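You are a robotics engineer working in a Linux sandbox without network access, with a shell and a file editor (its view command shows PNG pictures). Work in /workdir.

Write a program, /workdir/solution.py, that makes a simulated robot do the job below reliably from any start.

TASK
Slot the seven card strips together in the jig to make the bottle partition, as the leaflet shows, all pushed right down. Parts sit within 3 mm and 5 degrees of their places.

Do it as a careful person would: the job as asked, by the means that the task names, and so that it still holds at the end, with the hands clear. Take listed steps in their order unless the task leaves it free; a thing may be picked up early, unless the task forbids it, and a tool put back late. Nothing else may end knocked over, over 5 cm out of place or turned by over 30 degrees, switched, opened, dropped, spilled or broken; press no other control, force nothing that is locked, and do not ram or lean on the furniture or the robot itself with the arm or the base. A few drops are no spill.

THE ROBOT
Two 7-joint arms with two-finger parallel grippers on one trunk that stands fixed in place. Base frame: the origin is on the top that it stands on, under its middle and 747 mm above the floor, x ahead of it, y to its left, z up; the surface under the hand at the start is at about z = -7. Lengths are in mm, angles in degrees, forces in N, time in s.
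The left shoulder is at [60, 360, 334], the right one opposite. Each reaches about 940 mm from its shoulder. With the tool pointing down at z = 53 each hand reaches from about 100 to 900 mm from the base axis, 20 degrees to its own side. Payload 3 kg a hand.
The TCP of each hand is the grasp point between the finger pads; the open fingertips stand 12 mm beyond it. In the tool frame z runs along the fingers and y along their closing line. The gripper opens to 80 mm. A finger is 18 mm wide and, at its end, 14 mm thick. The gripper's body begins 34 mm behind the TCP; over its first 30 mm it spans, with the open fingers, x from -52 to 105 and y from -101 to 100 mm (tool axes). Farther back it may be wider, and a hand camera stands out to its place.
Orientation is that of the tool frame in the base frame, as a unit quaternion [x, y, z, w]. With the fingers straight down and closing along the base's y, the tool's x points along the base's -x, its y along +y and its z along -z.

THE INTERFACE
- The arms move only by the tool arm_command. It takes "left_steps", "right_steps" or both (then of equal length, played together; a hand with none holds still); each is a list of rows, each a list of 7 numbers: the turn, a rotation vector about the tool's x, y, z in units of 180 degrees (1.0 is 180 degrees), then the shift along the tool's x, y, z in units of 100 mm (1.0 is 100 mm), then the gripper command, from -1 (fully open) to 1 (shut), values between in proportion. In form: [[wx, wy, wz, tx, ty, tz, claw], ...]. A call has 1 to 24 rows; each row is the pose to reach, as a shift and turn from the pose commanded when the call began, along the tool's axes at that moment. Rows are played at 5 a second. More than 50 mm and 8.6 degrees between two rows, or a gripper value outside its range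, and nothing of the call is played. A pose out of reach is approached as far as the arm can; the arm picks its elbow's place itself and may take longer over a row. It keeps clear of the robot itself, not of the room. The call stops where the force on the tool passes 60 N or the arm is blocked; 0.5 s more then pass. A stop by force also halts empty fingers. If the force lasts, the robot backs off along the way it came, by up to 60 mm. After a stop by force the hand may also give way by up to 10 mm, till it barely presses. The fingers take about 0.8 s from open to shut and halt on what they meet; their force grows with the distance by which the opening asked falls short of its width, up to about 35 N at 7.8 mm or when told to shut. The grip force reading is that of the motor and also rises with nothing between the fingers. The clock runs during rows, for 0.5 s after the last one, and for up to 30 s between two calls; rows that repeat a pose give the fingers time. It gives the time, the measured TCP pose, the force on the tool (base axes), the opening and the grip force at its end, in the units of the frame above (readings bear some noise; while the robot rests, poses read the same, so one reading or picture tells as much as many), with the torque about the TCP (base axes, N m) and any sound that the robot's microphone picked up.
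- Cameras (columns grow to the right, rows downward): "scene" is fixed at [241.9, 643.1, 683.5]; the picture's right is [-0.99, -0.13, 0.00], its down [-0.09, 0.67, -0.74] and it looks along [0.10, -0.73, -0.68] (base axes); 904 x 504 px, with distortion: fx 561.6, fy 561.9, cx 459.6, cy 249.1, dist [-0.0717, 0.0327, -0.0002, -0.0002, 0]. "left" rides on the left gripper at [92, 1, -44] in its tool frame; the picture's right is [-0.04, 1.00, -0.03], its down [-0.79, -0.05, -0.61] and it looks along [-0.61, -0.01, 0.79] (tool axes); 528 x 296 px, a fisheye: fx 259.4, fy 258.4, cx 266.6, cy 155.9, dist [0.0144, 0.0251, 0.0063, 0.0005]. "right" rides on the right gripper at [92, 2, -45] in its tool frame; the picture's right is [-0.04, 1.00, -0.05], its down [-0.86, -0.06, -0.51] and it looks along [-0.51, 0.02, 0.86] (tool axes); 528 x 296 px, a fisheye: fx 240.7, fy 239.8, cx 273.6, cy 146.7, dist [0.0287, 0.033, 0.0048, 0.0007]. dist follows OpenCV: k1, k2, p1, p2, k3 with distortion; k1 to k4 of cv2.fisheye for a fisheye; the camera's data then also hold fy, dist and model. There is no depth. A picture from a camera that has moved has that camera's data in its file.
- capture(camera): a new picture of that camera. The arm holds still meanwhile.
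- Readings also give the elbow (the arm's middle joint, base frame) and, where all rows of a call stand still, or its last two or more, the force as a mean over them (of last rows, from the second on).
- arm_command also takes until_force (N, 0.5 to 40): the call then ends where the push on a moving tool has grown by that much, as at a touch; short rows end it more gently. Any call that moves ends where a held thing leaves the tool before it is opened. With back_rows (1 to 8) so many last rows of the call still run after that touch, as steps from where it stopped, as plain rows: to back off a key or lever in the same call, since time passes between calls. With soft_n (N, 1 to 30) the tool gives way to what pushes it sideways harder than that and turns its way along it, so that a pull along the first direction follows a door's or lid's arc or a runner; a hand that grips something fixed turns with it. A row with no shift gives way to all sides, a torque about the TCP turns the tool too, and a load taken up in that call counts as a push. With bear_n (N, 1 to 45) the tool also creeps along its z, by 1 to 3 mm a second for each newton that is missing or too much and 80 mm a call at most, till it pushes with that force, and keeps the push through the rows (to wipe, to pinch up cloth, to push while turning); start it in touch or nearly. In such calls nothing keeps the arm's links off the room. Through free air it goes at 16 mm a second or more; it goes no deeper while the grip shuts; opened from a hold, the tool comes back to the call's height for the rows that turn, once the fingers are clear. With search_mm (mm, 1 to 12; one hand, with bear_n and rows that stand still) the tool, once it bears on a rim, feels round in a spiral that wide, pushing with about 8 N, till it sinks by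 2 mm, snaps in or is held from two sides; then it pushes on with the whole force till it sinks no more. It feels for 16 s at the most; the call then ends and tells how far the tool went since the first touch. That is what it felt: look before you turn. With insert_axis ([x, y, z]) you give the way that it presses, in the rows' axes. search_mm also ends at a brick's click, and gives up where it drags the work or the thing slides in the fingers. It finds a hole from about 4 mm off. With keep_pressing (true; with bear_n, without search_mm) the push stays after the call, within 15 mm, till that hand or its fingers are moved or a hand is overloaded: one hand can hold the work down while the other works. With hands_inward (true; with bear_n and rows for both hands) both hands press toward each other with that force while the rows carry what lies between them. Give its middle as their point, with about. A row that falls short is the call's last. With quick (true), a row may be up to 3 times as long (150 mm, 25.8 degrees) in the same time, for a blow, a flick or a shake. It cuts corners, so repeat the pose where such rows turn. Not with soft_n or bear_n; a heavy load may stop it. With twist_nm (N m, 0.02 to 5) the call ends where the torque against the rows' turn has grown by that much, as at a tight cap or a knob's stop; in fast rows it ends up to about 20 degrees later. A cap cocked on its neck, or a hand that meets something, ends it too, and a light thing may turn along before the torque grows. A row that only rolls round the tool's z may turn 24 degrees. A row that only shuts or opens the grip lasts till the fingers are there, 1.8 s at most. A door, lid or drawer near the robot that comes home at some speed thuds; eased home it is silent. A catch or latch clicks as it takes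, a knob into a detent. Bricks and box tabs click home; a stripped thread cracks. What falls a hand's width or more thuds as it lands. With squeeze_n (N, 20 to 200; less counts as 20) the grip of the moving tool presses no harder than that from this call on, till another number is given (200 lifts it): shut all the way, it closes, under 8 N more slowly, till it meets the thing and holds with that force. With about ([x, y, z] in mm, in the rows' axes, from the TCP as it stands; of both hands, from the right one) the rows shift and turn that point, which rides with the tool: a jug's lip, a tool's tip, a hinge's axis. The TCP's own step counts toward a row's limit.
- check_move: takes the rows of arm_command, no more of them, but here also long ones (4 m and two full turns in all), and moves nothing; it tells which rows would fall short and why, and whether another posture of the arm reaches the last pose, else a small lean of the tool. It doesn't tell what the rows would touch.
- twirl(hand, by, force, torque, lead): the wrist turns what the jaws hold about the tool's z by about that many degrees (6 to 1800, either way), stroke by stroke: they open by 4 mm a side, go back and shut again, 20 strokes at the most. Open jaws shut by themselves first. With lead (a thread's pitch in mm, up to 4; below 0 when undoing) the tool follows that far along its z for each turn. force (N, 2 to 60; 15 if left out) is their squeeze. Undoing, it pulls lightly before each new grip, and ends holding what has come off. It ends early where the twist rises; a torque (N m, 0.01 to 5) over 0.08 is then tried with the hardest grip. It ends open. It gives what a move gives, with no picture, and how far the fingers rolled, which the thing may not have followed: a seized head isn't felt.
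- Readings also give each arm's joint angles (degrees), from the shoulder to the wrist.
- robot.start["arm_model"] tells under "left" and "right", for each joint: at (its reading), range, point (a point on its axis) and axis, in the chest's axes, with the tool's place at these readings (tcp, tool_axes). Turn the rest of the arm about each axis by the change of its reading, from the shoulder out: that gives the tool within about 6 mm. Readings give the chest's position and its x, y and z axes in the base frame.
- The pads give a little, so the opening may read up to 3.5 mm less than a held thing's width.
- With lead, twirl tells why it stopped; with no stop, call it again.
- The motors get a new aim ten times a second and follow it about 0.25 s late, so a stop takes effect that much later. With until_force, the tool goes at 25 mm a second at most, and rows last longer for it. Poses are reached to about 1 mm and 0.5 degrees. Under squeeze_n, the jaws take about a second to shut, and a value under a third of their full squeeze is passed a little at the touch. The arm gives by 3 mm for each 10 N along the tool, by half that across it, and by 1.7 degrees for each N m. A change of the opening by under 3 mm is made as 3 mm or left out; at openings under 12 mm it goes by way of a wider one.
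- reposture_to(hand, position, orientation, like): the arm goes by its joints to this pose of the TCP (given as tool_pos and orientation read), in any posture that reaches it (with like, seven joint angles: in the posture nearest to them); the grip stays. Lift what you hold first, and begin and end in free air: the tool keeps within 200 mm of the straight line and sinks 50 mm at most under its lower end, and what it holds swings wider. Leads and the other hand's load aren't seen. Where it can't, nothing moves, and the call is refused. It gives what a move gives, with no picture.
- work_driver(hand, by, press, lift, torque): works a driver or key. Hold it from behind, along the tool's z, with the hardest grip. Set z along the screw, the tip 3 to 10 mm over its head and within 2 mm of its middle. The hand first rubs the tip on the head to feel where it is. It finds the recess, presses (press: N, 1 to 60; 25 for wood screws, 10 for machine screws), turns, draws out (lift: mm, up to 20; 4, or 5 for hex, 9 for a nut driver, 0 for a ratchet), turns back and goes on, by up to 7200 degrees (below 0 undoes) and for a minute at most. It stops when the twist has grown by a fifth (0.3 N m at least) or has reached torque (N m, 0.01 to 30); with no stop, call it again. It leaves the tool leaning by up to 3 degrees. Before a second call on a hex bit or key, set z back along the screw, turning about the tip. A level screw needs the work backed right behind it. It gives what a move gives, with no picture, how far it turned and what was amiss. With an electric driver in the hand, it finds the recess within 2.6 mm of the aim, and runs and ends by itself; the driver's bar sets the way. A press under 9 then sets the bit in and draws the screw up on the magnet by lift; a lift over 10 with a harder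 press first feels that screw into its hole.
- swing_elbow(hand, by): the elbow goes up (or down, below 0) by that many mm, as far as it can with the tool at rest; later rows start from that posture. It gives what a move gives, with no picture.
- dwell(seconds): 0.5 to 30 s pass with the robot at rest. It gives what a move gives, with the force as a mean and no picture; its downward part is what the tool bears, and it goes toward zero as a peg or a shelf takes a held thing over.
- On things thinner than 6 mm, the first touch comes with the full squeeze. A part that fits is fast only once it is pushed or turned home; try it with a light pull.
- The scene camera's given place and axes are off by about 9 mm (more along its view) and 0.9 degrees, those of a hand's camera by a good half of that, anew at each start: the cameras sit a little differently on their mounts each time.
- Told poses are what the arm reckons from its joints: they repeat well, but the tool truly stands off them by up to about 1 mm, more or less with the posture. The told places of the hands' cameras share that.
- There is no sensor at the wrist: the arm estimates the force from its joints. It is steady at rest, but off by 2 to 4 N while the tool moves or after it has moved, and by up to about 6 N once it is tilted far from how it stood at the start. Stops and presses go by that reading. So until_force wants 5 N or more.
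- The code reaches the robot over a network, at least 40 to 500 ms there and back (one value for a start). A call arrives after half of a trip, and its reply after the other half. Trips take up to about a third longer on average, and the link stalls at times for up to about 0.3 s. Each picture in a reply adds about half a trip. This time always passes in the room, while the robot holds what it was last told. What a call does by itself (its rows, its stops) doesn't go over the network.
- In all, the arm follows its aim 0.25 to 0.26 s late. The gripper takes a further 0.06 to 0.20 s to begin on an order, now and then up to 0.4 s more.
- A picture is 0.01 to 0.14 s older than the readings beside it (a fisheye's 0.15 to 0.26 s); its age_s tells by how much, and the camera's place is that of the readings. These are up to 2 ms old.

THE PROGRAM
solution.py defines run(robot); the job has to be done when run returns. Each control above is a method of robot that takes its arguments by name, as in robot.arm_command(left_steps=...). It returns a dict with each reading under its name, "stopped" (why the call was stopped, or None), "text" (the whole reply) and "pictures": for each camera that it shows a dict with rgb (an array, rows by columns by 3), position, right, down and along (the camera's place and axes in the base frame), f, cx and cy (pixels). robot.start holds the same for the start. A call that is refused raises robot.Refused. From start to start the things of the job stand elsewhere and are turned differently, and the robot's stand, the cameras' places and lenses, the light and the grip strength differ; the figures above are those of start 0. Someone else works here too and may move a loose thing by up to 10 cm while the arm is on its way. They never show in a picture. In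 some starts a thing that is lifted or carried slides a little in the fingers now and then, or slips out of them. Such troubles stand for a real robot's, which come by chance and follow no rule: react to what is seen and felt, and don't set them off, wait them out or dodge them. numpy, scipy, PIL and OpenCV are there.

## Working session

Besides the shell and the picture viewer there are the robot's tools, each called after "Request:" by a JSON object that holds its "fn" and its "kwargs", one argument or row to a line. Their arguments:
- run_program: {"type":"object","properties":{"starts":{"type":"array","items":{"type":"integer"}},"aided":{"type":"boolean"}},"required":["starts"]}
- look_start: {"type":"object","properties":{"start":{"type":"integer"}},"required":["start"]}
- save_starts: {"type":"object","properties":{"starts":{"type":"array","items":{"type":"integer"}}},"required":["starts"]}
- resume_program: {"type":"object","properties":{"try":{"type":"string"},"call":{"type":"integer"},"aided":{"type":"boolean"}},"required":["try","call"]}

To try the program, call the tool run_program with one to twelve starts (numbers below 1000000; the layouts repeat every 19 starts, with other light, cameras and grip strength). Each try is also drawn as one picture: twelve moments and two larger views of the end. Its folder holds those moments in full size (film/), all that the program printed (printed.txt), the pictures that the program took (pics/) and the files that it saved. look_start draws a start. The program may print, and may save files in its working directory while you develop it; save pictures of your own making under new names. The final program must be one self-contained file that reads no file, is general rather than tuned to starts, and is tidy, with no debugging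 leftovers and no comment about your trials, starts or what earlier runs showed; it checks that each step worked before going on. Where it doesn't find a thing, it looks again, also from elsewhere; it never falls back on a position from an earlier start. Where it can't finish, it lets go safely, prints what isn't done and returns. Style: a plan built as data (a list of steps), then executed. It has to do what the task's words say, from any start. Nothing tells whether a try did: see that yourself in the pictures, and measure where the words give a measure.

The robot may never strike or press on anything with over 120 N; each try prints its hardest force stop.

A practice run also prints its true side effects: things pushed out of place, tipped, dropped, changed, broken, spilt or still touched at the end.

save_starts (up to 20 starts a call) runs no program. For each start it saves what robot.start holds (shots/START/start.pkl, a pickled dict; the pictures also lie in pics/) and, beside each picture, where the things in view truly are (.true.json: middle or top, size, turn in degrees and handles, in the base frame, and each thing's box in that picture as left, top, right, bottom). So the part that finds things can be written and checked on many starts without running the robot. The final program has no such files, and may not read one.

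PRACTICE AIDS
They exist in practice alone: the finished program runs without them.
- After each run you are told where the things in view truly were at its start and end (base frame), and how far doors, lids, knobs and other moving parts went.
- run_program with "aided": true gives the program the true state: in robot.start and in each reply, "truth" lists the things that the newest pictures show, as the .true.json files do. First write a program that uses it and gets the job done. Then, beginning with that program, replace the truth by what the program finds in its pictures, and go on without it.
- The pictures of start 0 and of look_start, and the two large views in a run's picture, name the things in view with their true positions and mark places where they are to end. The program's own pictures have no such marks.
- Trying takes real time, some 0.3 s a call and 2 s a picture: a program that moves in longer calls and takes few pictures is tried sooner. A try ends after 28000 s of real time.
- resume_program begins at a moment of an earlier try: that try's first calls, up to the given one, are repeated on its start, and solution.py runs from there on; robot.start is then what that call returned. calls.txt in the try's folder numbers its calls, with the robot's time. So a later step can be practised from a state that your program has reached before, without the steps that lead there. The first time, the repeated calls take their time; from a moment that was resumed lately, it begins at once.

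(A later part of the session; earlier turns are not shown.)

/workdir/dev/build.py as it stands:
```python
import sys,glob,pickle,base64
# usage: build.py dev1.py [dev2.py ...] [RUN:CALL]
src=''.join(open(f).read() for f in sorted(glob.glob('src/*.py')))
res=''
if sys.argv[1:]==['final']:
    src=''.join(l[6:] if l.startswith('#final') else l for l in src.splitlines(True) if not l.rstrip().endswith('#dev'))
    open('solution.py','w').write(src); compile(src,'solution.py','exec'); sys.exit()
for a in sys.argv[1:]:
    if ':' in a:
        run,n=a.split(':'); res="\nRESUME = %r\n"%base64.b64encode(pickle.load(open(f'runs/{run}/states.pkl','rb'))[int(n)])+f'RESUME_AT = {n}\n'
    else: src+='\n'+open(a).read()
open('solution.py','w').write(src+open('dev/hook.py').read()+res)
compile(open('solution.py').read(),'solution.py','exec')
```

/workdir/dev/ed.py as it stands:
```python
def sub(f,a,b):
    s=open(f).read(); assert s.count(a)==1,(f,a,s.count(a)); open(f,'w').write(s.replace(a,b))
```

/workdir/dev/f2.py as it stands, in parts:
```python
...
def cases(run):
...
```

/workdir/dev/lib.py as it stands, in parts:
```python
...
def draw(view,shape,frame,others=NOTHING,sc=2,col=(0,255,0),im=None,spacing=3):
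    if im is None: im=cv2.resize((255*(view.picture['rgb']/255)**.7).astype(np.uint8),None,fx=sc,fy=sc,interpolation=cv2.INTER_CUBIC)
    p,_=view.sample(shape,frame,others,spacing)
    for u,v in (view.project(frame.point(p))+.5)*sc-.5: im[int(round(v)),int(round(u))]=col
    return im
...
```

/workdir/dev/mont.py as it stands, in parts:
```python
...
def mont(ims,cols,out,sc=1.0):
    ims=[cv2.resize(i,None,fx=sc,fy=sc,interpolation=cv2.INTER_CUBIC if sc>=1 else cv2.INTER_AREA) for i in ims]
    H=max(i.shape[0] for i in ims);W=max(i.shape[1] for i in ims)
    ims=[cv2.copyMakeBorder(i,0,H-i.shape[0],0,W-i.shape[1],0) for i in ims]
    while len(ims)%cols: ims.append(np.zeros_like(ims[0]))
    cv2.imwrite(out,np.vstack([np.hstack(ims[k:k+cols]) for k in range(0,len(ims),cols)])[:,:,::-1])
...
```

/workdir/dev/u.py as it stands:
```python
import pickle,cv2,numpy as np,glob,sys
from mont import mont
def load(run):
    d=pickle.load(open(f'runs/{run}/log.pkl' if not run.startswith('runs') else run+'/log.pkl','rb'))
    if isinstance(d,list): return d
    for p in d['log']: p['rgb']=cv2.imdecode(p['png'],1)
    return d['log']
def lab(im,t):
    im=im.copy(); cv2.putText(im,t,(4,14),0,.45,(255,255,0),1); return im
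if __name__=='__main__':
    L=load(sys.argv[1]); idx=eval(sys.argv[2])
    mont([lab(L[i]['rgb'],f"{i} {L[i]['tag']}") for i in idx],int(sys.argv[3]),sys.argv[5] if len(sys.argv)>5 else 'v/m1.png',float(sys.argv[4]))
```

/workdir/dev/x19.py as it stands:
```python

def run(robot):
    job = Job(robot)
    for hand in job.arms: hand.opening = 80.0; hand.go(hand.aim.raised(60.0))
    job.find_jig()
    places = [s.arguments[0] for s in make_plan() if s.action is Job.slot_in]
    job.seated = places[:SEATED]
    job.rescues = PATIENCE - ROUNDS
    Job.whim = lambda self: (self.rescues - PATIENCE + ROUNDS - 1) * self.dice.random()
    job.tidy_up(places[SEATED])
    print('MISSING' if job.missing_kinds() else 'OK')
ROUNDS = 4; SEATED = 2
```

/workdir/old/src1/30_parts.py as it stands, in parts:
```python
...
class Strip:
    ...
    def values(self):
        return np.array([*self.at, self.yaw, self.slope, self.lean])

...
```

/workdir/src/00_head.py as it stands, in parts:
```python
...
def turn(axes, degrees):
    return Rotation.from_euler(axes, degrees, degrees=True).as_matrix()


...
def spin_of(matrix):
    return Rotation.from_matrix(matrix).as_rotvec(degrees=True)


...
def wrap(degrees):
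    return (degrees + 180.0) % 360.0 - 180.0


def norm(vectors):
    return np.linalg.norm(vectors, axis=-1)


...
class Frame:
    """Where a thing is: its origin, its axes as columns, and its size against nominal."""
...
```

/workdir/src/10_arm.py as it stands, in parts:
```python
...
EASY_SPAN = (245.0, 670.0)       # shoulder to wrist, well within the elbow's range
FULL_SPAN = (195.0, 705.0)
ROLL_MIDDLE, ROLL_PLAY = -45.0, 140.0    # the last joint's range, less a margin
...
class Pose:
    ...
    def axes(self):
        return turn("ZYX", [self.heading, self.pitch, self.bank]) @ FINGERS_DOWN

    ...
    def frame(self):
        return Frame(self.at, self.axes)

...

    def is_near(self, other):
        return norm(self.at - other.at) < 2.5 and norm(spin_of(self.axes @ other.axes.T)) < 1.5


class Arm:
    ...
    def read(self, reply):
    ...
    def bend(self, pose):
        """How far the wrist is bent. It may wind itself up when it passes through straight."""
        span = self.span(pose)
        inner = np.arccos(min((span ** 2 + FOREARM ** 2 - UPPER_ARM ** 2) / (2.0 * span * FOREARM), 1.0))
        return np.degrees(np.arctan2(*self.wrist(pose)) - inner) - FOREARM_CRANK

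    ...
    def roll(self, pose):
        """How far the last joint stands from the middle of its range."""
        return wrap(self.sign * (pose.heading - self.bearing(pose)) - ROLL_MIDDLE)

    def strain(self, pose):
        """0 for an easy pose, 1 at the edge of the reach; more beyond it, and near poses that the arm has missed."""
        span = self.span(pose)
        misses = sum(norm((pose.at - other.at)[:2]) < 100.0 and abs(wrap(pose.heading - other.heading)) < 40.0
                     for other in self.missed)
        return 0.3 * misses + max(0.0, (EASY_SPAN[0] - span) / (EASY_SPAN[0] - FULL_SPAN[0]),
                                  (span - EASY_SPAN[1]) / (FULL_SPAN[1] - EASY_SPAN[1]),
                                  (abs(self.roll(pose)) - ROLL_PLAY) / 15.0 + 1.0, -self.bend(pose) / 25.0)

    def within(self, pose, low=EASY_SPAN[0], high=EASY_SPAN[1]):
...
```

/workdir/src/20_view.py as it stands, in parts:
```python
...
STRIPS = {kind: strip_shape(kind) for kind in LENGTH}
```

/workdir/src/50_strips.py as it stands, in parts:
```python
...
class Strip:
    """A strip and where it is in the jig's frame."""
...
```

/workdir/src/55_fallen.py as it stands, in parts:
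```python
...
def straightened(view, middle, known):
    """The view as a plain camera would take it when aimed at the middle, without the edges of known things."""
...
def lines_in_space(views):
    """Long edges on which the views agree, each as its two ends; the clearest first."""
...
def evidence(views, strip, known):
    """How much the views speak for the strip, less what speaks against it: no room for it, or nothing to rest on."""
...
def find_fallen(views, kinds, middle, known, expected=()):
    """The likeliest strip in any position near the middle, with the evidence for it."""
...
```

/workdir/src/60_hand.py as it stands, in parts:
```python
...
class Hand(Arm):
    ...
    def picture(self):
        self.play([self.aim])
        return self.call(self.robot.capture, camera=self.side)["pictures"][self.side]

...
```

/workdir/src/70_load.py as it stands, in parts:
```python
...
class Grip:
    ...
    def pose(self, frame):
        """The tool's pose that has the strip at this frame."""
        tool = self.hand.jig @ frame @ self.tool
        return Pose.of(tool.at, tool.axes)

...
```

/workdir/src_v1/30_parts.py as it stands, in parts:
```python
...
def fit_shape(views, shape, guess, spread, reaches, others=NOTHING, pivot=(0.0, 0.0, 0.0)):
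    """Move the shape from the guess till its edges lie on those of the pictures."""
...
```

Request:
{"fn": "resume_program", "kwargs": {
  "try": "091_start172",
  "call": 148,
  "aided": true
}}

```text
start 172: the program ran to its end; ended at 949 s after 305 calls; force stops 0; side effects: the hand isn't clear of part long; picture: runs/093_start172/film.png
truly, at the start (base frame, mm): long strip middle [299.0, 264.0, 27.0], turned 3.0 degrees; long strip middle [305.0, 233.0, 27.0], turned 3.0 degrees; long strip middle [303.0, 201.0, 27.0], turned 3.0 degrees; short strip middle [321.0, -125.0, 27.0], turned 3.0 degrees; short strip middle [323.0, -156.0, 27.0], turned 3.0 degrees; short strip middle [324.0, -188.0, 27.0], turned 3.0 degrees; short strip middle [326.0, -219.0, 27.0], turned 3.0 degrees; spine cloth roll middle [573.0, 334.0, 7.0], turned -130.0 degrees; green swatch middle [373.0, 366.0, 13.0], turned -73.0 degrees; cut board pile middle [551.0, -345.0, 13.0], turned -29.0 degrees; leaflet middle [577.0, 38.0, 128.0], turned -80.0 degrees; blue swatch middle [351.0, 452.0, 13.0], turned -78.0 degrees; spine cloth roll middle [388.0, -280.0, 7.0], turned -91.0 degrees; leaflet middle [558.0, 627.0, 128.0], turned -87.0 degrees; orange swatch middle [364.0, 526.0, 13.0], turned -82.0 degrees
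truly, at the end (base frame, mm): long strip middle [305.0, 201.0, 27.0], turned -177.0 degrees; long strip middle [312.0, 33.0, 31.0], turned -87.0 degrees; long strip middle [347.0, 35.0, 31.0], turned -87.0 degrees; short strip middle [321.0, -125.0, 27.0], turned 3.0 degrees; short strip middle [323.0, -156.0, 27.0], turned 3.0 degrees; short strip middle [324.0, -188.0, 27.0], turned 3.0 degrees; short strip middle [326.0, -219.0, 27.0], turned 3.0 degrees; green swatch middle [373.0, 366.0, 13.0], turned -73.0 degrees; purple swatch middle [212.0, 369.0, 13.0], turned -87.0 degrees; blue swatch middle [351.0, 452.0, 13.0], turned -78.0 degrees; spine cloth roll middle [573.0, 334.0, 7.0], turned -130.0 degrees; cream swatch middle [196.0, 444.0, 13.0], turned -87.0 degrees; leaflet middle [577.0, 38.0, 128.0], turned -80.0 degrees; orange swatch middle [364.0, 526.0, 13.0], turned -82.0 degrees; red swatch middle [214.0, 521.0, 13.0], turned -87.0 degrees; leaflet middle [558.0, 627.0, 128.0], turned -87.0 degrees
. . . <-14,161,11 t90 y-19 w32> <-14,161,10 t90 y-20 w31> pushr26,-9,g20 <14,149,8 t100 y-20 w29> liftr,0,0,28,59,15,270/10 Setback: the right arm does not reach [237. 193. 126.].
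<14,149,9 t98 y-20 w32> liftr,0,0,28,-59,15,90/12 Setback: the right arm does not reach [237. 193. 126.].
<14,149,9 t98 y-20 w32> liftl,38,0,12,-70,10,180/13 g22 g1.3 hand MISSING

END l2,169,22/0 l0,0,26/0 l35,0,26/0 s0,-158,22/0 s0,-189,22/0 s-1,-221,22/0 s-1,-252,22/0
real 565 cpu 172
```

```bash
cd /workdir && grep -n "CHECKPOINT" runs/093_start172/trace.txt; awk '/CHECKPOINT.*found/{c++} c==2' runs/093_start172/trace.txt | head -14 | cut -c1-420; echo; awk '/CHECKPOINT.*found/{c++} c==4' runs/093_start172/trace.txt | head -60 | cut -c1-200
```

```text
84:   # CHECKPOINT 82 search
162:   # CHECKPOINT 154 found
186:   # CHECKPOINT 176 search
204:   # CHECKPOINT 192 found
225:   # CHECKPOINT 211 search
244:   # CHECKPOINT 228 found
264:   # CHECKPOINT 246 search
282:   # CHECKPOINT 262 found
   # CHECKPOINT 192 found
193 t681 arm r [-28.6 164.7 123.8] h-159.9 p15.3 b20.6 F[-0.9 -1.7 0.9] g37.4   
194 t682 arm r [-28.5 164.7 124.0] h-160.0 p15.3 b20.6 F[-0.5 -1.5 1.3] g37.4   
195 t683 arm r [-28.5 164.7 124.0] h-160.0 p15.3 b20.6 F[-0.5 -1.5 1.3] g37.4   
196 t688 arm r [19.8 1.9 146.8] h62.0 p19.2 b6.5 F[0.6 -1.1 -0.3] g37.4   
197 t691 arm r [42.2 -71.8 157.0] h0.0 p21.6 b0.0 F[0.2 0.9 -0.2] g37.4   
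198 t692 arm r [42.0 -71.6 156.9] h0.2 p21.6 b0.1 F[0.3 0.9 -0.2] g37.4   
199 capture right #51 rack
200 t695 arm r [42.0 -321.5 157.5] h0.2 p21.6 b0.1 F[1.6 -0.8 -0.1] g37.4   
201 t696 arm r [42.0 -321.6 157.4] h0.1 p21.6 b-0.1 F[1.5 -0.8 -0.1] g37.4   
202 capture right #52 rack
203 t700 arm r [41.7 -321.5 345.2] h0.0 p21.5 b-0.1 F[0.3 -0.8 0.1] g37.4   
204 t702 arm r [-10.6 -625.4 344.3] h-2.9 p-0.1 b0.2 F[-0.3 -0.3 -0.3] g37.4   
205 t706 arm l [30.1 72.7 344.8] h0.4 p26.6 b0.4 F[-2.9 0.6 0.8] g79.8   

   # CHECKPOINT 262 found
263 t845 arm r [49.1 131.3 345.8] h70.3 p29.4 b-0.0 F[0.1 0.2 -0.2] g79.5   
264 t850 arm r [-12.1 -624.8 344.7] h-3.4 p0.0 b0.2 F[-0.4 -0.6 -0.1] g79.5   
265 t853 arm l [54.7 142.4 345.5] h-20.2 p3.1 b-11.8 F[-2.7 0.3 0.5] g41.9   
266 t856 arm l [54.8 142.4 105.4] h-20.2 p3.0 b-11.8 F[-2.9 0.7 1.9] g41.9   
267 t860 arm l [54.9 142.2 44.7] h-20.3 p2.9 b-12.3 F[-2.6 3.1 1.2] g41.9 until=8.0  
268 t863 arm l [51.1 137.4 14.8] h-20.3 p2.9 b-12.3 F[-2.7 0.6 0.7] g41.9 until=6.0  
269 t865 arm l [51.4 136.6 15.3] h-20.3 p2.9 b-12.3 F[-1.7 0.4 0.7] g38.9 squee=20.0  
270 t866 arm l [51.4 136.6 15.2] h-20.3 p2.9 b-12.3 F[-1.8 0.4 0.9] g35.8 squee=20.0  
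271 t868 arm l [51.6 136.7 15.9] h-20.2 p2.8 b-12.4 F[-1.3 0.8 1.2] g30.1 squee=20.0  
272 t869 arm l [52.1 136.6 16.6] h-20.2 p2.8 b-12.5 F[-1.0 2.2 2.7] g27.8 NEWl[12.7 138.0 9.2] y-20 t100 squee=20.0  
273 t871 arm l [52.0 136.9 17.3] h-20.2 p2.8 b-12.5 F[-0.0 3.0 5.0] g25.8 squee=20.0  
274 t873 arm l [51.9 136.9 18.8] h-20.5 p2.8 b-12.5 F[-0.4 4.9 7.6] g23.4 NEWl[12.7 137.0 10.2] y-20 t104 squee=20.0  
275 t874 arm l [51.8 136.9 19.0] h-20.4 p2.8 b-12.6 F[0.2 2.5 6.3] g22.6 squee=20.0  
276 t875 arm l [51.9 136.9 19.4] h-20.5 p2.7 b-12.7 F[-0.4 3.1 7.4] g22.2 squee=20.0  
277 t881 arm l [52.2 136.6 19.4] h-20.5 p2.7 b-12.7 F[-1.5 2.1 6.8] g22.1 squee=20.0  
278 t885 arm l [51.8 136.6 73.3] h-20.7 p2.8 b-12.3 F[-1.0 0.9 1.4] g1.3 in[-37.3 -8.5 -33.1] t166 squee=20.0  
279 t887 arm l [51.3 136.3 345.3] h-20.7 p2.8 b-12.3 F[-1.4 1.8 -0.7] g0.6 in[-37.9 -8.2 -33.1] t167   
280 t892 arm l [94.7 110.1 416.0] h-93.5 p-79.8 b0.4 F[-2.6 1.5 3.3] g0.6 in[28.8 -0.4 -41.8] t93   
281 t896 arm r [79.7 -156.5 338.2] h88.1 p-80.0 b-1.3 F[0.0 -1.3 0.2] g30.1 NEWl[93.2 80.4 374.2] y85 t93   
282 t898 arm l [87.5 -8.5 394.3] h-93.5 p-79.8 b0.4 F[-1.4 1.3 2.1] g0.6 in[29.0 0.1 -42.1] t93   
283 t900 arm r [83.6 -88.5 326.2] h88.4 p-80.0 b-1.7 F[0.4 -1.5 0.5] g30.1 NEWl[86.6 -37.4 353.2] y85 t93   
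284 t903 arm r [86.8 -39.0 317.6] h85.4 p-80.0 b1.3 F[0.6 -2.9 -1.0] g30.1 until=10.0  
285 t905 arm r [86.9 -39.0 317.6] h86.7 p-80.0 b-0.1 F[1.2 -2.7 -1.0] g1.8 in[0.5 0.4 35.6] t93   
286 t907 arm l [87.3 -8.3 394.4] h-91.9 p-79.9 b-1.2 F[-2.2 1.3 2.2] g29.8   
287 t910 arm l [94.2 109.9 416.3] h-93.0 p-79.8 b-0.4 F[-2.8 -0.3 3.1] g29.8   
288 t912 arm r [79.9 -157.5 339.2] h85.4 p-79.8 b1.2 F[0.5 -1.5 0.1] g1.8 in[1.2 0.1 36.0] t93   
289 t914 arm r [79.9 -157.3 339.2] h85.1 p-79.8 b1.6 F[0.5 -1.4 0.1] g1.8 in[1.0 0.1 35.0] t93   
290 t918 arm l [56.4 557.0 345.9] h-3.4 p0.1 b0.1 F[-1.7 0.2 0.6] g29.8 NEWl[79.1 -155.3 374.2] y95 t93   
291 t924 arm r [34.5 168.3 345.5] h179.9 p20.2 b0.1 F[-0.4 0.9 0.3] g1.8 in[34.5 0.6 -6.3] t7   
292 t925 arm r [34.5 168.5 345.4] h179.9 p20.1 b-0.1 F[-0.8 0.7 -0.2] g1.8 in[34.5 0.8 -6.2] t7   
293 t928 arm r [35.6 167.4 145.2] h179.9 p20.1 b-0.1 F[-0.3 0.3 -0.4] g1.8 in[34.6 0.7 -6.0] t7   
294 t929 arm r [35.3 168.4 145.2] h179.9 p20.1 b-0.1 F[-0.5 0.0 -0.1] g1.8 in[34.3 0.7 -6.0] t7   
295 t934 arm r [34.7 167.9 66.1] h179.9 p20.1 b-0.1 F[-0.1 0.0 -0.2] g1.8 in[33.7 0.3 -5.9] t7 until=8.0  
296 t935 arm r [35.9 167.8 58.4] h179.9 p20.1 b-0.1 F[0.3 0.1 0.7] g1.8 in[33.9 0.3 -5.2] t7 until=8.0  
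297 t940 arm r [35.6 167.5 34.6] h179.9 p20.1 b-0.1 F[1.2 -0.5 0.7] g1.8 in[33.5 -0.1 -5.4] t7 until=8.0  
298 t942 arm r [35.3 168.7 32.6] h-179.2 p19.4 b0.2 F[-0.1 -0.4 1.7] g1.8 in[34.3 0.5 -4.4] t6 until=8.0 STOP  the force on the tool changed by as muc 
299 t944 arm r [35.4 167.7 33.7] h179.6 p20.3 b0.2 F[-0.3 -1.1 4.3] g1.8 in[34.4 0.2 -5.5] t7   
300 t946 arm r [36.1 167.6 32.2] h179.7 p20.2 b0.1 F[0.2 0.7 0.8] g1.8 in[34.1 0.2 -5.0] t6 until=8.0 STOP  the force on the tool changed by as muc 
301 t948 arm r [35.7 167.8 32.0] h179.6 p20.8 b-0.2 F[-0.1 0.6 -0.6] g13.8 NEWl[3.0 167.6 22.2] y0 t0   
```

```bash
cd /workdir && cat > /tmp/e.py <<'EOF'
exec(open('dev/ed.py').read())
sub('src/10_arm.py',"""        misses = sum(norm((pose.at - other.at)[:2]) < 100.0 and abs(wrap(pose.heading - other.heading)) < 40.0
                     for other in self.missed)
        return 0.3 * misses + max(0.0, (EASY_SPAN[0] - span) / (EASY_SPAN[0] - FULL_SPAN[0]),
                                  (span - EASY_SPAN[1]) / (FULL_SPAN[1] - EASY_SPAN[1]),
                                  (abs(self.roll(pose)) - ROLL_PLAY) / 15.0 + 1.0, -self.bend(pose) / 25.0)
""","""        misses = sum(max(1.0 - norm(pose.at - other.at) / 200.0 - pose.angle_to(other) / 50.0, 0.0)
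                     for other in self.missed)
        return misses + max(0.0, (EASY_SPAN[0] - span) / (EASY_SPAN[0] - FULL_SPAN[0]),
                            (span - EASY_SPAN[1]) / (FULL_SPAN[1] - EASY_SPAN[1]),
                            (abs(self.roll(pose)) - ROLL_PLAY) / 15.0 + 1.0, -self.bend(pose) / 25.0)
""")
sub('src/10_arm.py',"""    def is_near(self, other):
        return norm(self.at - other.at) < 2.5 and norm(spin_of(self.axes @ other.axes.T)) < 1.5
""","""    def angle_to(self, other):
        return np.degrees(np.arccos(np.clip((np.sum(self.axes * other.axes) - 1.0) / 2.0, -1.0, 1.0)))

    def is_near(self, other):
        return norm(self.at - other.at) < 2.5 and self.angle_to(other) < 1.5
""")
EOF
python3 /tmp/e.py; python3 dev/build.py dev/x19.py
```

```text
(no output)
```

Request:
{"fn": "resume_program", "kwargs": {
  "try": "091_start172",
  "call": 339,
  "aided": true
}}

```text
start 172: the program ran to its end; ended at 1095 s after 178 calls; force stops 0; side effects: none; picture: runs/094_start172/film.png
truly, at the start (base frame, mm): long strip middle [299.0, 264.0, 27.0], turned 3.0 degrees; long strip middle [305.0, 233.0, 27.0], turned 3.0 degrees; long strip middle [303.0, 201.0, 27.0], turned 3.0 degrees; short strip middle [321.0, -125.0, 27.0], turned 3.0 degrees; short strip middle [323.0, -156.0, 27.0], turned 3.0 degrees; short strip middle [324.0, -188.0, 27.0], turned 3.0 degrees; short strip middle [326.0, -219.0, 27.0], turned 3.0 degrees; spine cloth roll middle [573.0, 334.0, 7.0], turned -130.0 degrees; green swatch middle [373.0, 366.0, 13.0], turned -73.0 degrees; cut board pile middle [551.0, -345.0, 13.0], turned -29.0 degrees; leaflet middle [577.0, 38.0, 128.0], turned -80.0 degrees; blue swatch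 middle [351.0, 452.0, 13.0], turned -78.0 degrees; spine cloth roll middle [388.0, -280.0, 7.0], turned -91.0 degrees; leaflet middle [558.0, 627.0, 128.0], turned -87.0 degrees; orange swatch middle [364.0, 526.0, 13.0], turned -82.0 degrees
truly, at the end (base frame, mm): long strip middle [301.0, 155.0, 1.0], turned 6.0 degrees; long strip middle [312.0, 33.0, 31.0], turned -87.0 degrees; long strip middle [347.0, 35.0, 31.0], turned -87.0 degrees; short strip middle [321.0, -125.0, 27.0], turned 3.0 degrees; short strip middle [323.0, -156.0, 27.0], turned 3.0 degrees; short strip middle [324.0, -188.0, 27.0], turned 3.0 degrees; short strip middle [326.0, -219.0, 27.0], turned 3.0 degrees; green swatch middle [373.0, 366.0, 13.0], turned -73.0 degrees; purple swatch middle [212.0, 369.0, 13.0], turned -87.0 degrees; blue swatch middle [351.0, 452.0, 13.0], turned -78.0 degrees; spine cloth roll middle [573.0, 334.0, 7.0], turned -130.0 degrees; leaflet middle [577.0, 38.0, 128.0], turned -80.0 degrees; cream swatch middle [196.0, 444.0, 13.0], turned -87.0 degrees; orange swatch middle [364.0, 526.0, 13.0], turned -82.0 degrees; leaflet middle [558.0, 627.0, 128.0], turned -87.0 degrees; red swatch middle [214.0, 521.0, 13.0], turned -87.0 degrees
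. . . . . . MISSING

END l-4,123,-4/77 l0,1,26/0 l35,1,26/0 s0,-158,22/0 s0,-189,22/0 s-1,-221,22/0 s0,-252,22/0
real 239 cpu 62
```

```bash
cd /workdir && grep "<" runs/094_start172/trace.txt; grep CHECK runs/094_start172/trace.txt; cat dev/t3.py; for f in dev/t4.py dev/t5.py dev/t6.py dev/t7.py; do echo "## $f"; head -c 1800 $f; done; ls runs/*/cases.pkl | wc -l; nproc
```

```text
   # <68,122,24 t145 y-86 w-2 TRUE -3,131,-3 t77>
   # <26,37,43 t152 y-91 w-5 TRUE -3,131,-3 t77>
   # <-41,-251,28 t143 y-179 w2 TRUE -4,132,-4 t77>
   # <-35,243,-6 t82 y-92 w2 TRUE -3,131,-3 t77>
   # <19,-269,24 t177 y-179 w0 TRUE -4,132,-4 t77>
   # <-36,244,-1 t99 y-89 w0 TRUE -3,131,-3 t77>
   # CHECKPOINT 82 search
exec(open('dev/lib.py').read())
import io
class _U(pickle.Unpickler):
    def persistent_load(self,name): return globals().get(name)
def state(run,n): return _U(io.BytesIO(pickle.load(open(f'runs/{run}/states.pkl','rb'))[n])).load()
def say(*a): pass
note=say
class R: pass
def fake(n,seated=7):
    for m in (n,n+19,n+95,n+114):
        try: J=true_jig(truth(m))
        except Exception: J=None
        if J: break
    r=R(); r.start=start(n); job=Job(r)
    if J is None: J={6:Frame.level([298,-129,9],-14,.95),11:Frame.level([307,56,3],0,.95),17:Frame.level([348,-45,3],0,.93),2:Frame.level([356,50,3],0,.95),14:Frame.level([289,-113,5],-8,.95)}[n]; print('guess',n)
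    for h in job.hands: h.eye=Eye(J)
    job.racks={'left':Frame.level([0,200/J.scale,0]),'right':Frame.level([0,-205/J.scale,0])}
    P=[s.arguments[0] for s in make_plan() if s.action is Job.slot_in]
    job.seated=P[:seated]
    job.loose=[Strip('long' if side=='left' else 'short',rack@Frame.level([0,y,24.5])) for side,rack in job.racks.items() for y in RACK_SLOTS[side]]
    return job
def why(hand,pose,gap,obstacles):
    s=hand.span(pose)
    if hand.strain(pose)>=0.9: return 'roll' if abs(hand.roll(pose))>138 else 'near' if s<300 else 'far'
    e=[norm(v) for v in hand.evasions(pose)]
    if sum(e)>=5: return ['leaf','own','other','trunk'][int(np.argmax(e))]
    if not hand.fits(pose,gap,obstacles): return 'feet' if not hand.fits(pose,gap,ROBOT_FEET.placed(hand.jig.inverse)) else 'obst'
if __name__=='__main__' and sys.argv[0].endswith('t3.py'):
  for n in range(19):
    job=fake(n,6); O=job.obstacles; print(n,job.hands[0].jig.at.round(),round(job.hands[0].jig.yaw),round(job.hands[0].jig.scale,2))
    for h in job.hands:
      for sense in (1,-1):
        out=[]
        for y in around(76,38):
            t=Tipping(h,y,sense); w=[(i,why(h,p,TIPPING_GAP,O)) for i,p in enumerate(t.keys)]; w=[f'{b}{a}' for a,b in w if b]
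            out.append(w[0] if w else 'OK')
        print('   ',h.side[0],sense,*out,end=' |')
    print()
## dev/t4.py
exec(open('dev/t3.py').read())
for n in range(19):
  for seated in (2,6):
    job=fake(n,seated); O=job.obstacles
    if seated==2: print(n,job.hands[0].jig.at.round(),round(job.hands[0].jig.yaw),round(job.hands[0].jig.scale,2))
    for h in job.hands:
        sense=-h.sign; out=[]
        for y in around(95,19):
            t=Tipping(h,y-6.6*sense,sense); w=[(i,why(h,p,TIPPING_GAP,O)) for i,p in enumerate(t.keys)]; w=[f'{b[:2]}{a}' for a,b in w if b]
            out.append(w[0] if w else 'OK!')
        print('   ',h.side[0],*out,end=' |')
    print()
## dev/t5.py
exec(open('dev/t3.py').read())
def ok(h,t,s):
    p=h.gaze(t,*s); return h.strain(p)<0.8 and h.overhang(p)<5
for n in range(19):
    job=fake(n,0); J=job.hands[0].jig
    job.hands=[h for h in job.hands if h.span(Pose(J.at,0.))<=FULL_SPAN[1]]
    print(n,J.at.round(),round(J.yaw),[(h.side[0],round(h.span(Pose(J.at,0.))),sum(ok(h,ORIGIN.at,s) for s in JIG_VIEWS)) for h in job.hands],end=' ')
    for side in RACKS:
        S=[(0, 8, 190, -125), (0, 8, 190, 125)]; t=[0,RACK_Y[side],50]
        print(side[0]+':',*['%s%d/%.0f'%(h.side[0],sum(ok(h,t,s) for s in S),sum(h.awkwardness(h.gaze(t,*s)) for s in S)) for h in job.hands],end=' ')
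    P=[s.arguments[0] for s in make_plan() if s.action is Job.slot_in]
    out=[]
    for st in job.loose:
        worst=None
        for p in P:
            s=Strip(p.kind,st.frame); _,g,a,b=job.choose([s],p); c=g.cost(a,b)
            v=sum(ok(g.hand,s.frame.at+25*UP,q) for q in [(0, 12, 165, -95), (0, 12, 165, 95)])
            if not worst or c>worst[0]: worst=(c,g,v,a)
        c,g,v,a=worst; out.append('%s%.0fp%d%s%s'%(g.hand.side[0].upper(),c,g.pitch,'t' if abs(a.yaw)>90 else '','' if v==2 else 'V%d'%v))
    print('|',*out)
## dev/t6.py
exec(open('dev/t3.py').read())
import re,glob
job=state('075_start138',208); h=job.hands[0]
for p in pickle.load(open('runs/075_start138/log.pkl','rb'))['log'][2:40:5]:
    h.read(p['read']); print(h.joints, round(h.bend(h.pose)))
for d in sorted(glob.glob('runs/075*')+glob.glob('runs/061*')):
    S=pickle.load(open(d+'/states.pkl','rb')); job=state(d[5:],sorted(S)[2]); H={h.side[0]:h for h in job.hands}; B=[]
    for l in open(d+'/trace.txt'):
        m=re.match(r'(\d+) t\d+ arm (.) \[(\S+) (\S+) (\S+)\] h(\S+) p(\S+) b(\S+)',l)
        if m and m[2] in H and int(m[1])>10:
            h=H[m[2]]; v=[float(x) for x in m.groups()[2:]]; P=Pose(Frame.level(h.jig.at,h.jig.yaw).point(v[:3]),v[3]+h.jig.yaw,*v[4:]); B.append((round(h.bend(P)),int(m[1]),round(h.span(P))))
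    print(d[5:],min(B),end='; ')
## dev/t7.py
exec(open('dev/t3.py').read())
def F(x,y,z,yaw,lean,slope=0): return Frame(np.array([x,y,z],float),turn('ZYX',[yaw,slope,lean]))
CASES=[('brR+','short',F(0,-124,18,0,105),3,[-154]),('brR-','short',F(5,-127,19,0,-77),3,[-256]),('lastR','short',F(0,-215,11.5,0,90),6,None),
 ('lastR-','short',F(0,-190,11.5,0,-90),6,None),('top','short',F(5,-30,57,5,90),3,[-154]),('brL','long',F(0,125,18,10,-105),1,[166,234]),('brLn','long',F(0,122,8,10,-125),2,[166,200,234]),
 ('lastL','long',F(0,195,11.5,5,90),2,[166,200,234]),('plate','long',F(0,10,1,40,90),0,[166]),('comb','long',F(0,10,21.2,85,90),0,[166]),('outR','short',F(0,-290,0,0,115),3,[-256]),('outL','long',F(0,270,0,0,-115),0,[234])]
print('  ',*['%-9s'%c[0] for c in CASES])
for n in map(int,sys.argv[1:]):
    out=[]
    for name,kind,f,seated,gone in CASES:
        job=fake(n,seated); job.rescues=1
        if n==5: job.hands=job.hands[1:]
        job.loose=[s for s in job.loose if gone and all(abs(s.frame.at[1]*job.hands[0].jig.scale-y)>17 for y in gone) and (seated<3 or s.kind=='short')]
        g=next(Rescue(job,Strip(kind,f)).grasps(),None)
        out.append('%-9s'%('%s%d/%d%s'%(g.info[0],abs(g.info[4]),g.info[5],'tebe'[g.side//90]) if g else '-'))
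    print('%2d'%n,*out,flush=True)
47
2
```

```bash
cd /workdir && grep -l cases dev/*.py; cat dev/lib.py; for f in $(grep -l cases dev/g*.py dev/f*.py); do echo "## $f"; cat $f; done | head -90
```

```text
dev/f1.py
dev/f2.py
dev/hook.py
import sys,glob,json,re,time; sys.path.insert(0,'dev')
for f in sorted(glob.glob('src/*.py')): exec(compile(open(f).read(),f,'exec'))
from u import *
np.set_printoptions(suppress=True,linewidth=200,precision=2)
def start(n): return pickle.load(open(f'shots/{n}/start.pkl','rb'))
def truth(n):
    o={}
    for f in glob.glob(f'shots/{n}/pics/*.true.json'):
        d=json.load(open(f)); d=d if isinstance(d,list) else d.get('things',d)
        for t in d: o[tuple(t['centre'])]=t
    return list(o.values())
def true_jig(T):
    T=[t for t in T if 'strip' in t['name']]
    if len(T)!=7: return None
    C=np.array([t['centre'] for t in T]); yaw=np.median([(t['yaw']+90)%180-90 for t in T]); M=turn('z',yaw)
    q=C@M; q=q[np.argsort(q[:,1])]
    s=np.mean([t['size'][0]/(174 if 'long' in t['name'] else 136) for t in T])
    return Frame.level(M@[(np.median(q[:4,0])+np.median(q[4:,0]))/2,(q[:4,1].sum()+205*4+q[4:,1].sum()-600)/7,q[:,2].mean()-24*s],yaw,s)
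def draw(view,shape,frame,others=NOTHING,sc=2,col=(0,255,0),im=None,spacing=3):
    if im is None: im=cv2.resize((255*(view.picture['rgb']/255)**.7).astype(np.uint8),None,fx=sc,fy=sc,interpolation=cv2.INTER_CUBIC)
    p,_=view.sample(shape,frame,others,spacing)
    for u,v in (view.project(frame.point(p))+.5)*sc-.5: im[int(round(v)),int(round(u))]=col
    return im
def tool(p):
    r=p['read']; s=p['side']; return Frame(np.array(r[s+'_tool_pos']),Rotation.from_quat(r[s+'_orientation']).as_matrix()), r[s+'_finger_gap']
HOME=Frame.level([0,0,0])
def rect(view,o,ex,ey,xr,yr,res=0.12,g=5):
    xs=np.arange(xr[0],xr[1],res); ys=np.arange(yr[1],yr[0],-res)
    P=o+xs[None,:,None]*np.array(ex,float)+ys[:,None,None]*np.array(ey,float)
    im=cv2.remap(view.picture['rgb'].astype(np.float32),view.project(P).astype(np.float32),None,cv2.INTER_CUBIC)
    im=np.clip(255*(np.maximum(im,0)/np.percentile(im,99))**.7,0,255).astype(np.uint8)
    for x in np.arange(np.ceil(xr[0]/g)*g,xr[1],g):
        for y in np.arange(np.ceil(yr[0]/g)*g,yr[1],g):
            cv2.circle(im,(int((x-xr[0])/res),int((yr[1]-y)/res)),2 if x%(2*g)==0 and y%(2*g)==0 else 1,(255,0,0) if x==0 or y==0 else (0,255,0),-1)
    return im
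DBG={}
def eye_of(p):
    at,yaw,s,v=p['eye']; e=Eye(Frame.level(at,yaw,s)); e.values=v; e.jig=e.frames(v,ORIGIN)[0]; return e
def view_of(p): return eye_of(p).view(p,*tool(p))
## dev/f1.py
exec(open('dev/lib.py').read())
def cases(run):
    L=load(run); G={}
    for p in L:
        if p['tag'].startswith('fallen'): G.setdefault(p['tag'],[]).append(p)
    for tag,P in G.items():
        _,kind,x,y=tag.split(); e=eye_of(P[0]); s=e.jig.scale; mid=np.array([min(float(x),0),float(y),15])
        T={}
        for p in P[::-1]:
            for t in p['truth']:
                if 'strip' in t['name'] and all(norm(np.subtract(t['centre'],k))>8 for k in T): T[tuple(t['centre'])]=t
        T=list(T.values())
        for t in T: t['at']=e.jig.inverse.point(t['centre'])
        if len(T)<3:
            mk=lambda k,at,yaw,tilt: dict(name=k+' strip',at=np.array(at,float),yaw=yaw+e.jig.yaw,tilt=tilt)
            V=[view_of(p) for p in P]
            T=[mk(kind,mid,0,90)]+[mk(q.kind,q.frame.at,0,0) for y in (207,-207) for q in find_standing([V[0],V[2]],(0,y),(100,80),[])]
            T+=[mk('long',[x,0,28],90,0) for x in (38,0,-38)[:{'6':2,'4':0,'7':1}[run[-1]]]]
        me=min([t for t in T if kind in t['name']],key=lambda t:norm(t['at'][:2]-mid[:2])-t['tilt'])
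        known=JIG+RACKS['left'].placed(Frame.level([0,200/s,0]))+RACKS['right'].placed(Frame.level([0,-205/s,0]))
        others=[Strip(t['name'].split()[0],Frame.level(t['at'],t['yaw']-e.jig.yaw)) for t in T if t is not me and t['tilt']<8]
        yield tag,[view_of(p) for p in P],kind,mid,known+shapes_of(others),me
if __name__=='__main__':
  ims=[]
  for r in sys.argv[1:]:
    for tag,V,kind,mid,known,me in cases(f'029_start{r}'):
        t=time.time(); f=find_fallen(V,[kind],mid,known); t=time.time()-t
        print(r,tag[7:],'true',me['at'].round(),me['tilt'],'err',f and (f.frame.at-me['at']).round(1),f and round(np.degrees(np.arccos(f.frame.axes[2,2]))),'w %.1f'%DBG['worth'],np.round(DBG['guesses']),'%.0fs'%t)
        if f: ims.append(lab(draw(V[1],STRIPS[kind],f.frame,known,1)[20:250,110:430],f'{r} {tag[7:]}'))
  mont(ims,5,'v/m1.png',1.2)
## dev/f2.py
exec(open('dev/lib.py').read())
import os
def cases(run):
    if not os.path.exists(f'runs/{run}/cases.pkl'): return
    L=load(run)
    for c in pickle.load(open(f'runs/{run}/cases.pkl','rb')):
        P=[p for p in L if p['tag']==c['tag'] and p['side']!='scene'][:6]
        for n in ('loose','seated','expected'): c[n]=[Strip(k,Frame(a,x)) for k,a,x in c[n]]
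        c['known']=sum((RACKS[k].placed(Frame(*f)) for k,f in c['racks'].items()),JIG+shapes_of(c['loose']+c['seated']))
        c['V']=[view_of(p) for p in P]; c['run']=run; c['yaw']=eye_of(P[0]).jig.yaw if P else 0
        yield c
if __name__=='__main__':
  ims=[]
  for c in cases(sys.argv[1]):
    if len(sys.argv)>2 and c['tag'].split()[1] not in sys.argv[2:]: continue
    t=time.time(); f=find_fallen(c['V'],c['kinds'],c['spot'],c['known'],c['expected']); t=time.time()-t; b=DBG['best']
    print(c['tag'],[(q['at'].round(),q['tilt']) for q in c['T']],bool(f),b and b.frame.at,np.round(DBG['guesses']),'%.0fs'%t)
    ims+=[lab(draw(v,STRIPS[b.kind],b.frame,c['known'],2,spacing=1)[:,150:-150],c['tag']) for v in c['V']]
  mont(ims,4,'v/m1.png',0.5)
```

```bash
cd /workdir && cat > /tmp/a.py <<'EOF'
__name__='x'
exec(open('dev/f2.py').read())
C=list(cases('094_start172')); ims=[]
true=Strip('long',Frame(np.array([-3.5,131.5,-3.5]),turn('ZYX',[3,0,77])))
for c in C:
    if abs(c['spot'][1]-131)>130: continue
    V=c['V']; plain=[straightened(v,c['spot'],c['known']) for v in V]
    f=fit_shape(V,STRIPS['long'],true.frame,(3,3,3,5,3,3),(3,2,2,1.5),c['known'])
    print(c['spot'].round(),len(V),'ev true',round(evidence(plain,true,c['known']),1),'fit',f.frame.at,round(evidence(plain,Strip('long',f.frame),c['known']),1))
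    for a,b in lines_in_space(plain)[:14]: print('   ',a.round(),b.round())
    if len(ims)<8: ims+=[draw(v,STRIPS['long'],f.frame,c['known'],1,spacing=3)[:,100:-100] for v in V]
mont(ims,4,'v/m1.png',1.1)
EOF
python3 /tmp/a.py
```

```text
[-15.  94.  15.] 4 ev true 27.5 fit [ -3.87 131.75  -3.99] 29.8
    [ -9. 244.  -6.] [-11. 168.  -2.]
    [ 83. 162. -10.] [84. 58. 14.]
    [33. 18. 30.] [ 33. -52.  28.]
    [-71.  84.   0.] [-70. -55.   0.]
    [36. 79. 22.] [ 37. -64.  22.]
    [ -7. 264.  -6.] [-12. 165.  -6.]
    [-82.  68.   2.] [-84. -71.   6.]
    [-91. 155.  -8.] [ 13. 159. -12.]
    [153. 186.  51.] [ 87. 130.  82.]
    [ 83.  52. -10.] [ 82. -26.  -9.]
    [ 67. 252. -12.] [ 67. 169. -12.]
    [  9. 312.   8.] [171. 352.   6.]
    [ 10. 316. -12.] [167. 341. -10.]
    [ 30. 118.  84.] [21. 43. 96.]
[-15. 204.  15.] 4 ev true 28.2 fit [ -3.8  131.51  -3.81] 30.0
    [-147.  335.  -12.] [-151.  263.  -12.]
    [-139.  339.  -12.] [-68. 338. -10.]
    [-142.  343.    8.] [-79. 343.   9.]
    [-147.  341.   -3.] [-151.  275.   -4.]
    [ -9. 261.  -3.] [-11. 164.  -8.]
    [ 98. 331.  10.] [ 12. 311.   9.]
    [-142.  331.  -12.] [-145.  258.  -12.]
    [ 94. 381.   9.] [ 14. 362.  10.]
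    [-139.  379.    3.] [-147.  254.    2.]
    [-14. 304.  -6.] [130. 335.  -8.]
    [-40. 310.  80.] [ 72. 336.  72.]
    [-93. 155. -10.] [-86.  75.  14.]
    [ -6. 411.   9.] [133. 432.  10.]
    [ 13. 362.   9.] [165. 394.  14.]
```

View /workdir/v/m1.png

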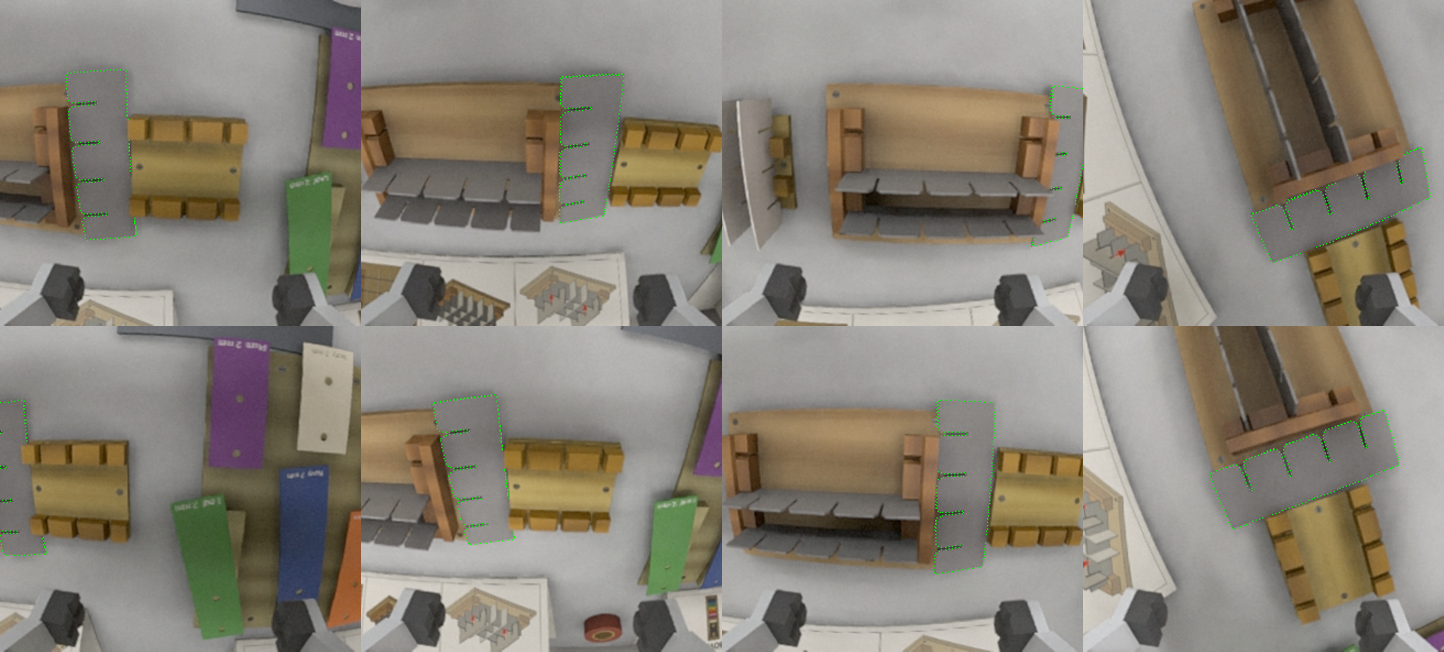

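```bash
cd /workdir && cat > dev/f3.py <<'EOF'
import os; os.environ['OMP_NUM_THREADS']=os.environ['OPENBLAS_NUM_THREADS']='1'
__name__='x'
exec(open('dev/f2.py').read())
cv2.setNumThreads(1)
def allcases(part,parts):
    for i,f in enumerate(sorted(glob.glob('runs/*/cases.pkl'))):
        if i%parts!=part: continue
        seen=[]
        try: C=list(cases(f.split('/')[1]))
        except Exception as e: continue
        for c in C:
            if len(c['V'])<2 or not c['T']: continue
            t=min(c['T'],key=lambda t:norm((t['at']-c['spot'])[:2]))
            if norm((t['at']-c['spot'])[:2])>100: continue
            key=np.r_[t['at'],c['spot'][:2]/10]
            if any(norm(key-k)<5 for k in seen): continue
            seen.append(key); c['t']=t; yield c
if sys.argv[0].endswith('f3.py'):
  out={}
  for c in allcases(int(sys.argv[2]),2):
    t0=time.time(); w,s=find_fallen(c['V'],c['kinds'],c['spot'],c['known'],c['expected'])
    err=min(norm(s.frame.at-t['at']) for t in c['T']) if s else 999
    out[c['run'],c['tag']]=(w,err,time.time()-t0,c['t']['at'].round(),c['t']['tilt'])
  pickle.dump(out,open(f'/tmp/f3_{sys.argv[1]}_{sys.argv[2]}.pkl','wb'))
EOF
cat > dev/f4.py <<'EOF'
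import pickle,sys,numpy as np
R=[{**pickle.load(open(f'/tmp/f3_{n}_0.pkl','rb')),**pickle.load(open(f'/tmp/f3_{n}_1.pkl','rb'))} for n in sys.argv[1:]]
ok=lambda v:v[0]>8 and v[1]<6
for n,r in zip(sys.argv[1:],R): print(n,len(r),'ok',sum(map(ok,r.values())),'false',sum(v[0]>8 and v[1]>=6 for v in r.values()),'t %.1f'%np.mean([v[2] for v in r.values()]))
for k in sorted(R[0]):
    if not all(ok(r[k]) for r in R): print(k[0][:3],k[0][9:],k[1][7:],R[0][k][3],int(R[0][k][4]),*['w%.0f/e%.0f'%r[k][:2] for r in R])
EOF
(python3 dev/f3.py a 0 & python3 dev/f3.py a 1; wait) 2>&1 | tail -5; python3 dev/f4.py a
```

```text
a 92 ok 75 false 5 t 9.0
055 56 138 [-1.  0. 28.] 0 w7/e1
063 126 239 [ -10. -123.   56.] 50 w10/e19
063 126 251 [ -10. -123.   56.] 50 w13/e19
066 119 139 [  2. 212.  18.] 70 w3/e11
066 119 164 [-10. 183.  27.] 42 w7/e2
078 143 137 [  0. 124.   5.] 54 w2/e24
083 166 350 [  -5. -295.   13.] 90 w8/e174
083 168 113 [  9. 136.  -4.] 77 w0/e161
083 168 1228 [  28. -208.   11.] 90 w-0/e118
083 168 160 [  9. 135.  -5.] 77 w-1/e128
083 168 531 [   0. -273.   24.] 6 w1/e147
083 169 808 [-21. 165.  40.] 40 w12/e19
083 169 883 [-21. 165.  40.] 40 w-4/e160
084 169 366 [-26. 177.  40.] 38 w14/e18
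090 170 313 [  46. -134.    3.] 60 w6/e121
094 172 126 [ -4. 131.  -4.] 77 w3/e117
094 172 158 [ -4. 131.  -4.] 77 w0/e170
```

```bash
cd /workdir && python3 dev/build.py final && cat > /tmp/a.py <<'EOF'
exec(open('dev/f3.py').read())
K=[('063_start126','239'),('066_start119','139'),('066_start119','164'),('078_start143','137'),('083_start166','350'),('083_start168','113'),('083_start168','1228'),('083_start168','531'),('083_start169','808'),('090_start170','313')]
ims=[]
for r,n in K:
    c=[c for c in cases(r) if c['tag'].split()[1]==n][0]
    for v in (c['V'][0],c['V'][-1]): ims.append(lab((255*(v.picture['rgb']/255)**.7).astype(np.uint8)[:260,70:-70].copy(),r[9:]+' '+n))
mont(ims,4,'v/m1.png',1.0)
EOF
python3 /tmp/a.py
```

```text
(no output)
```

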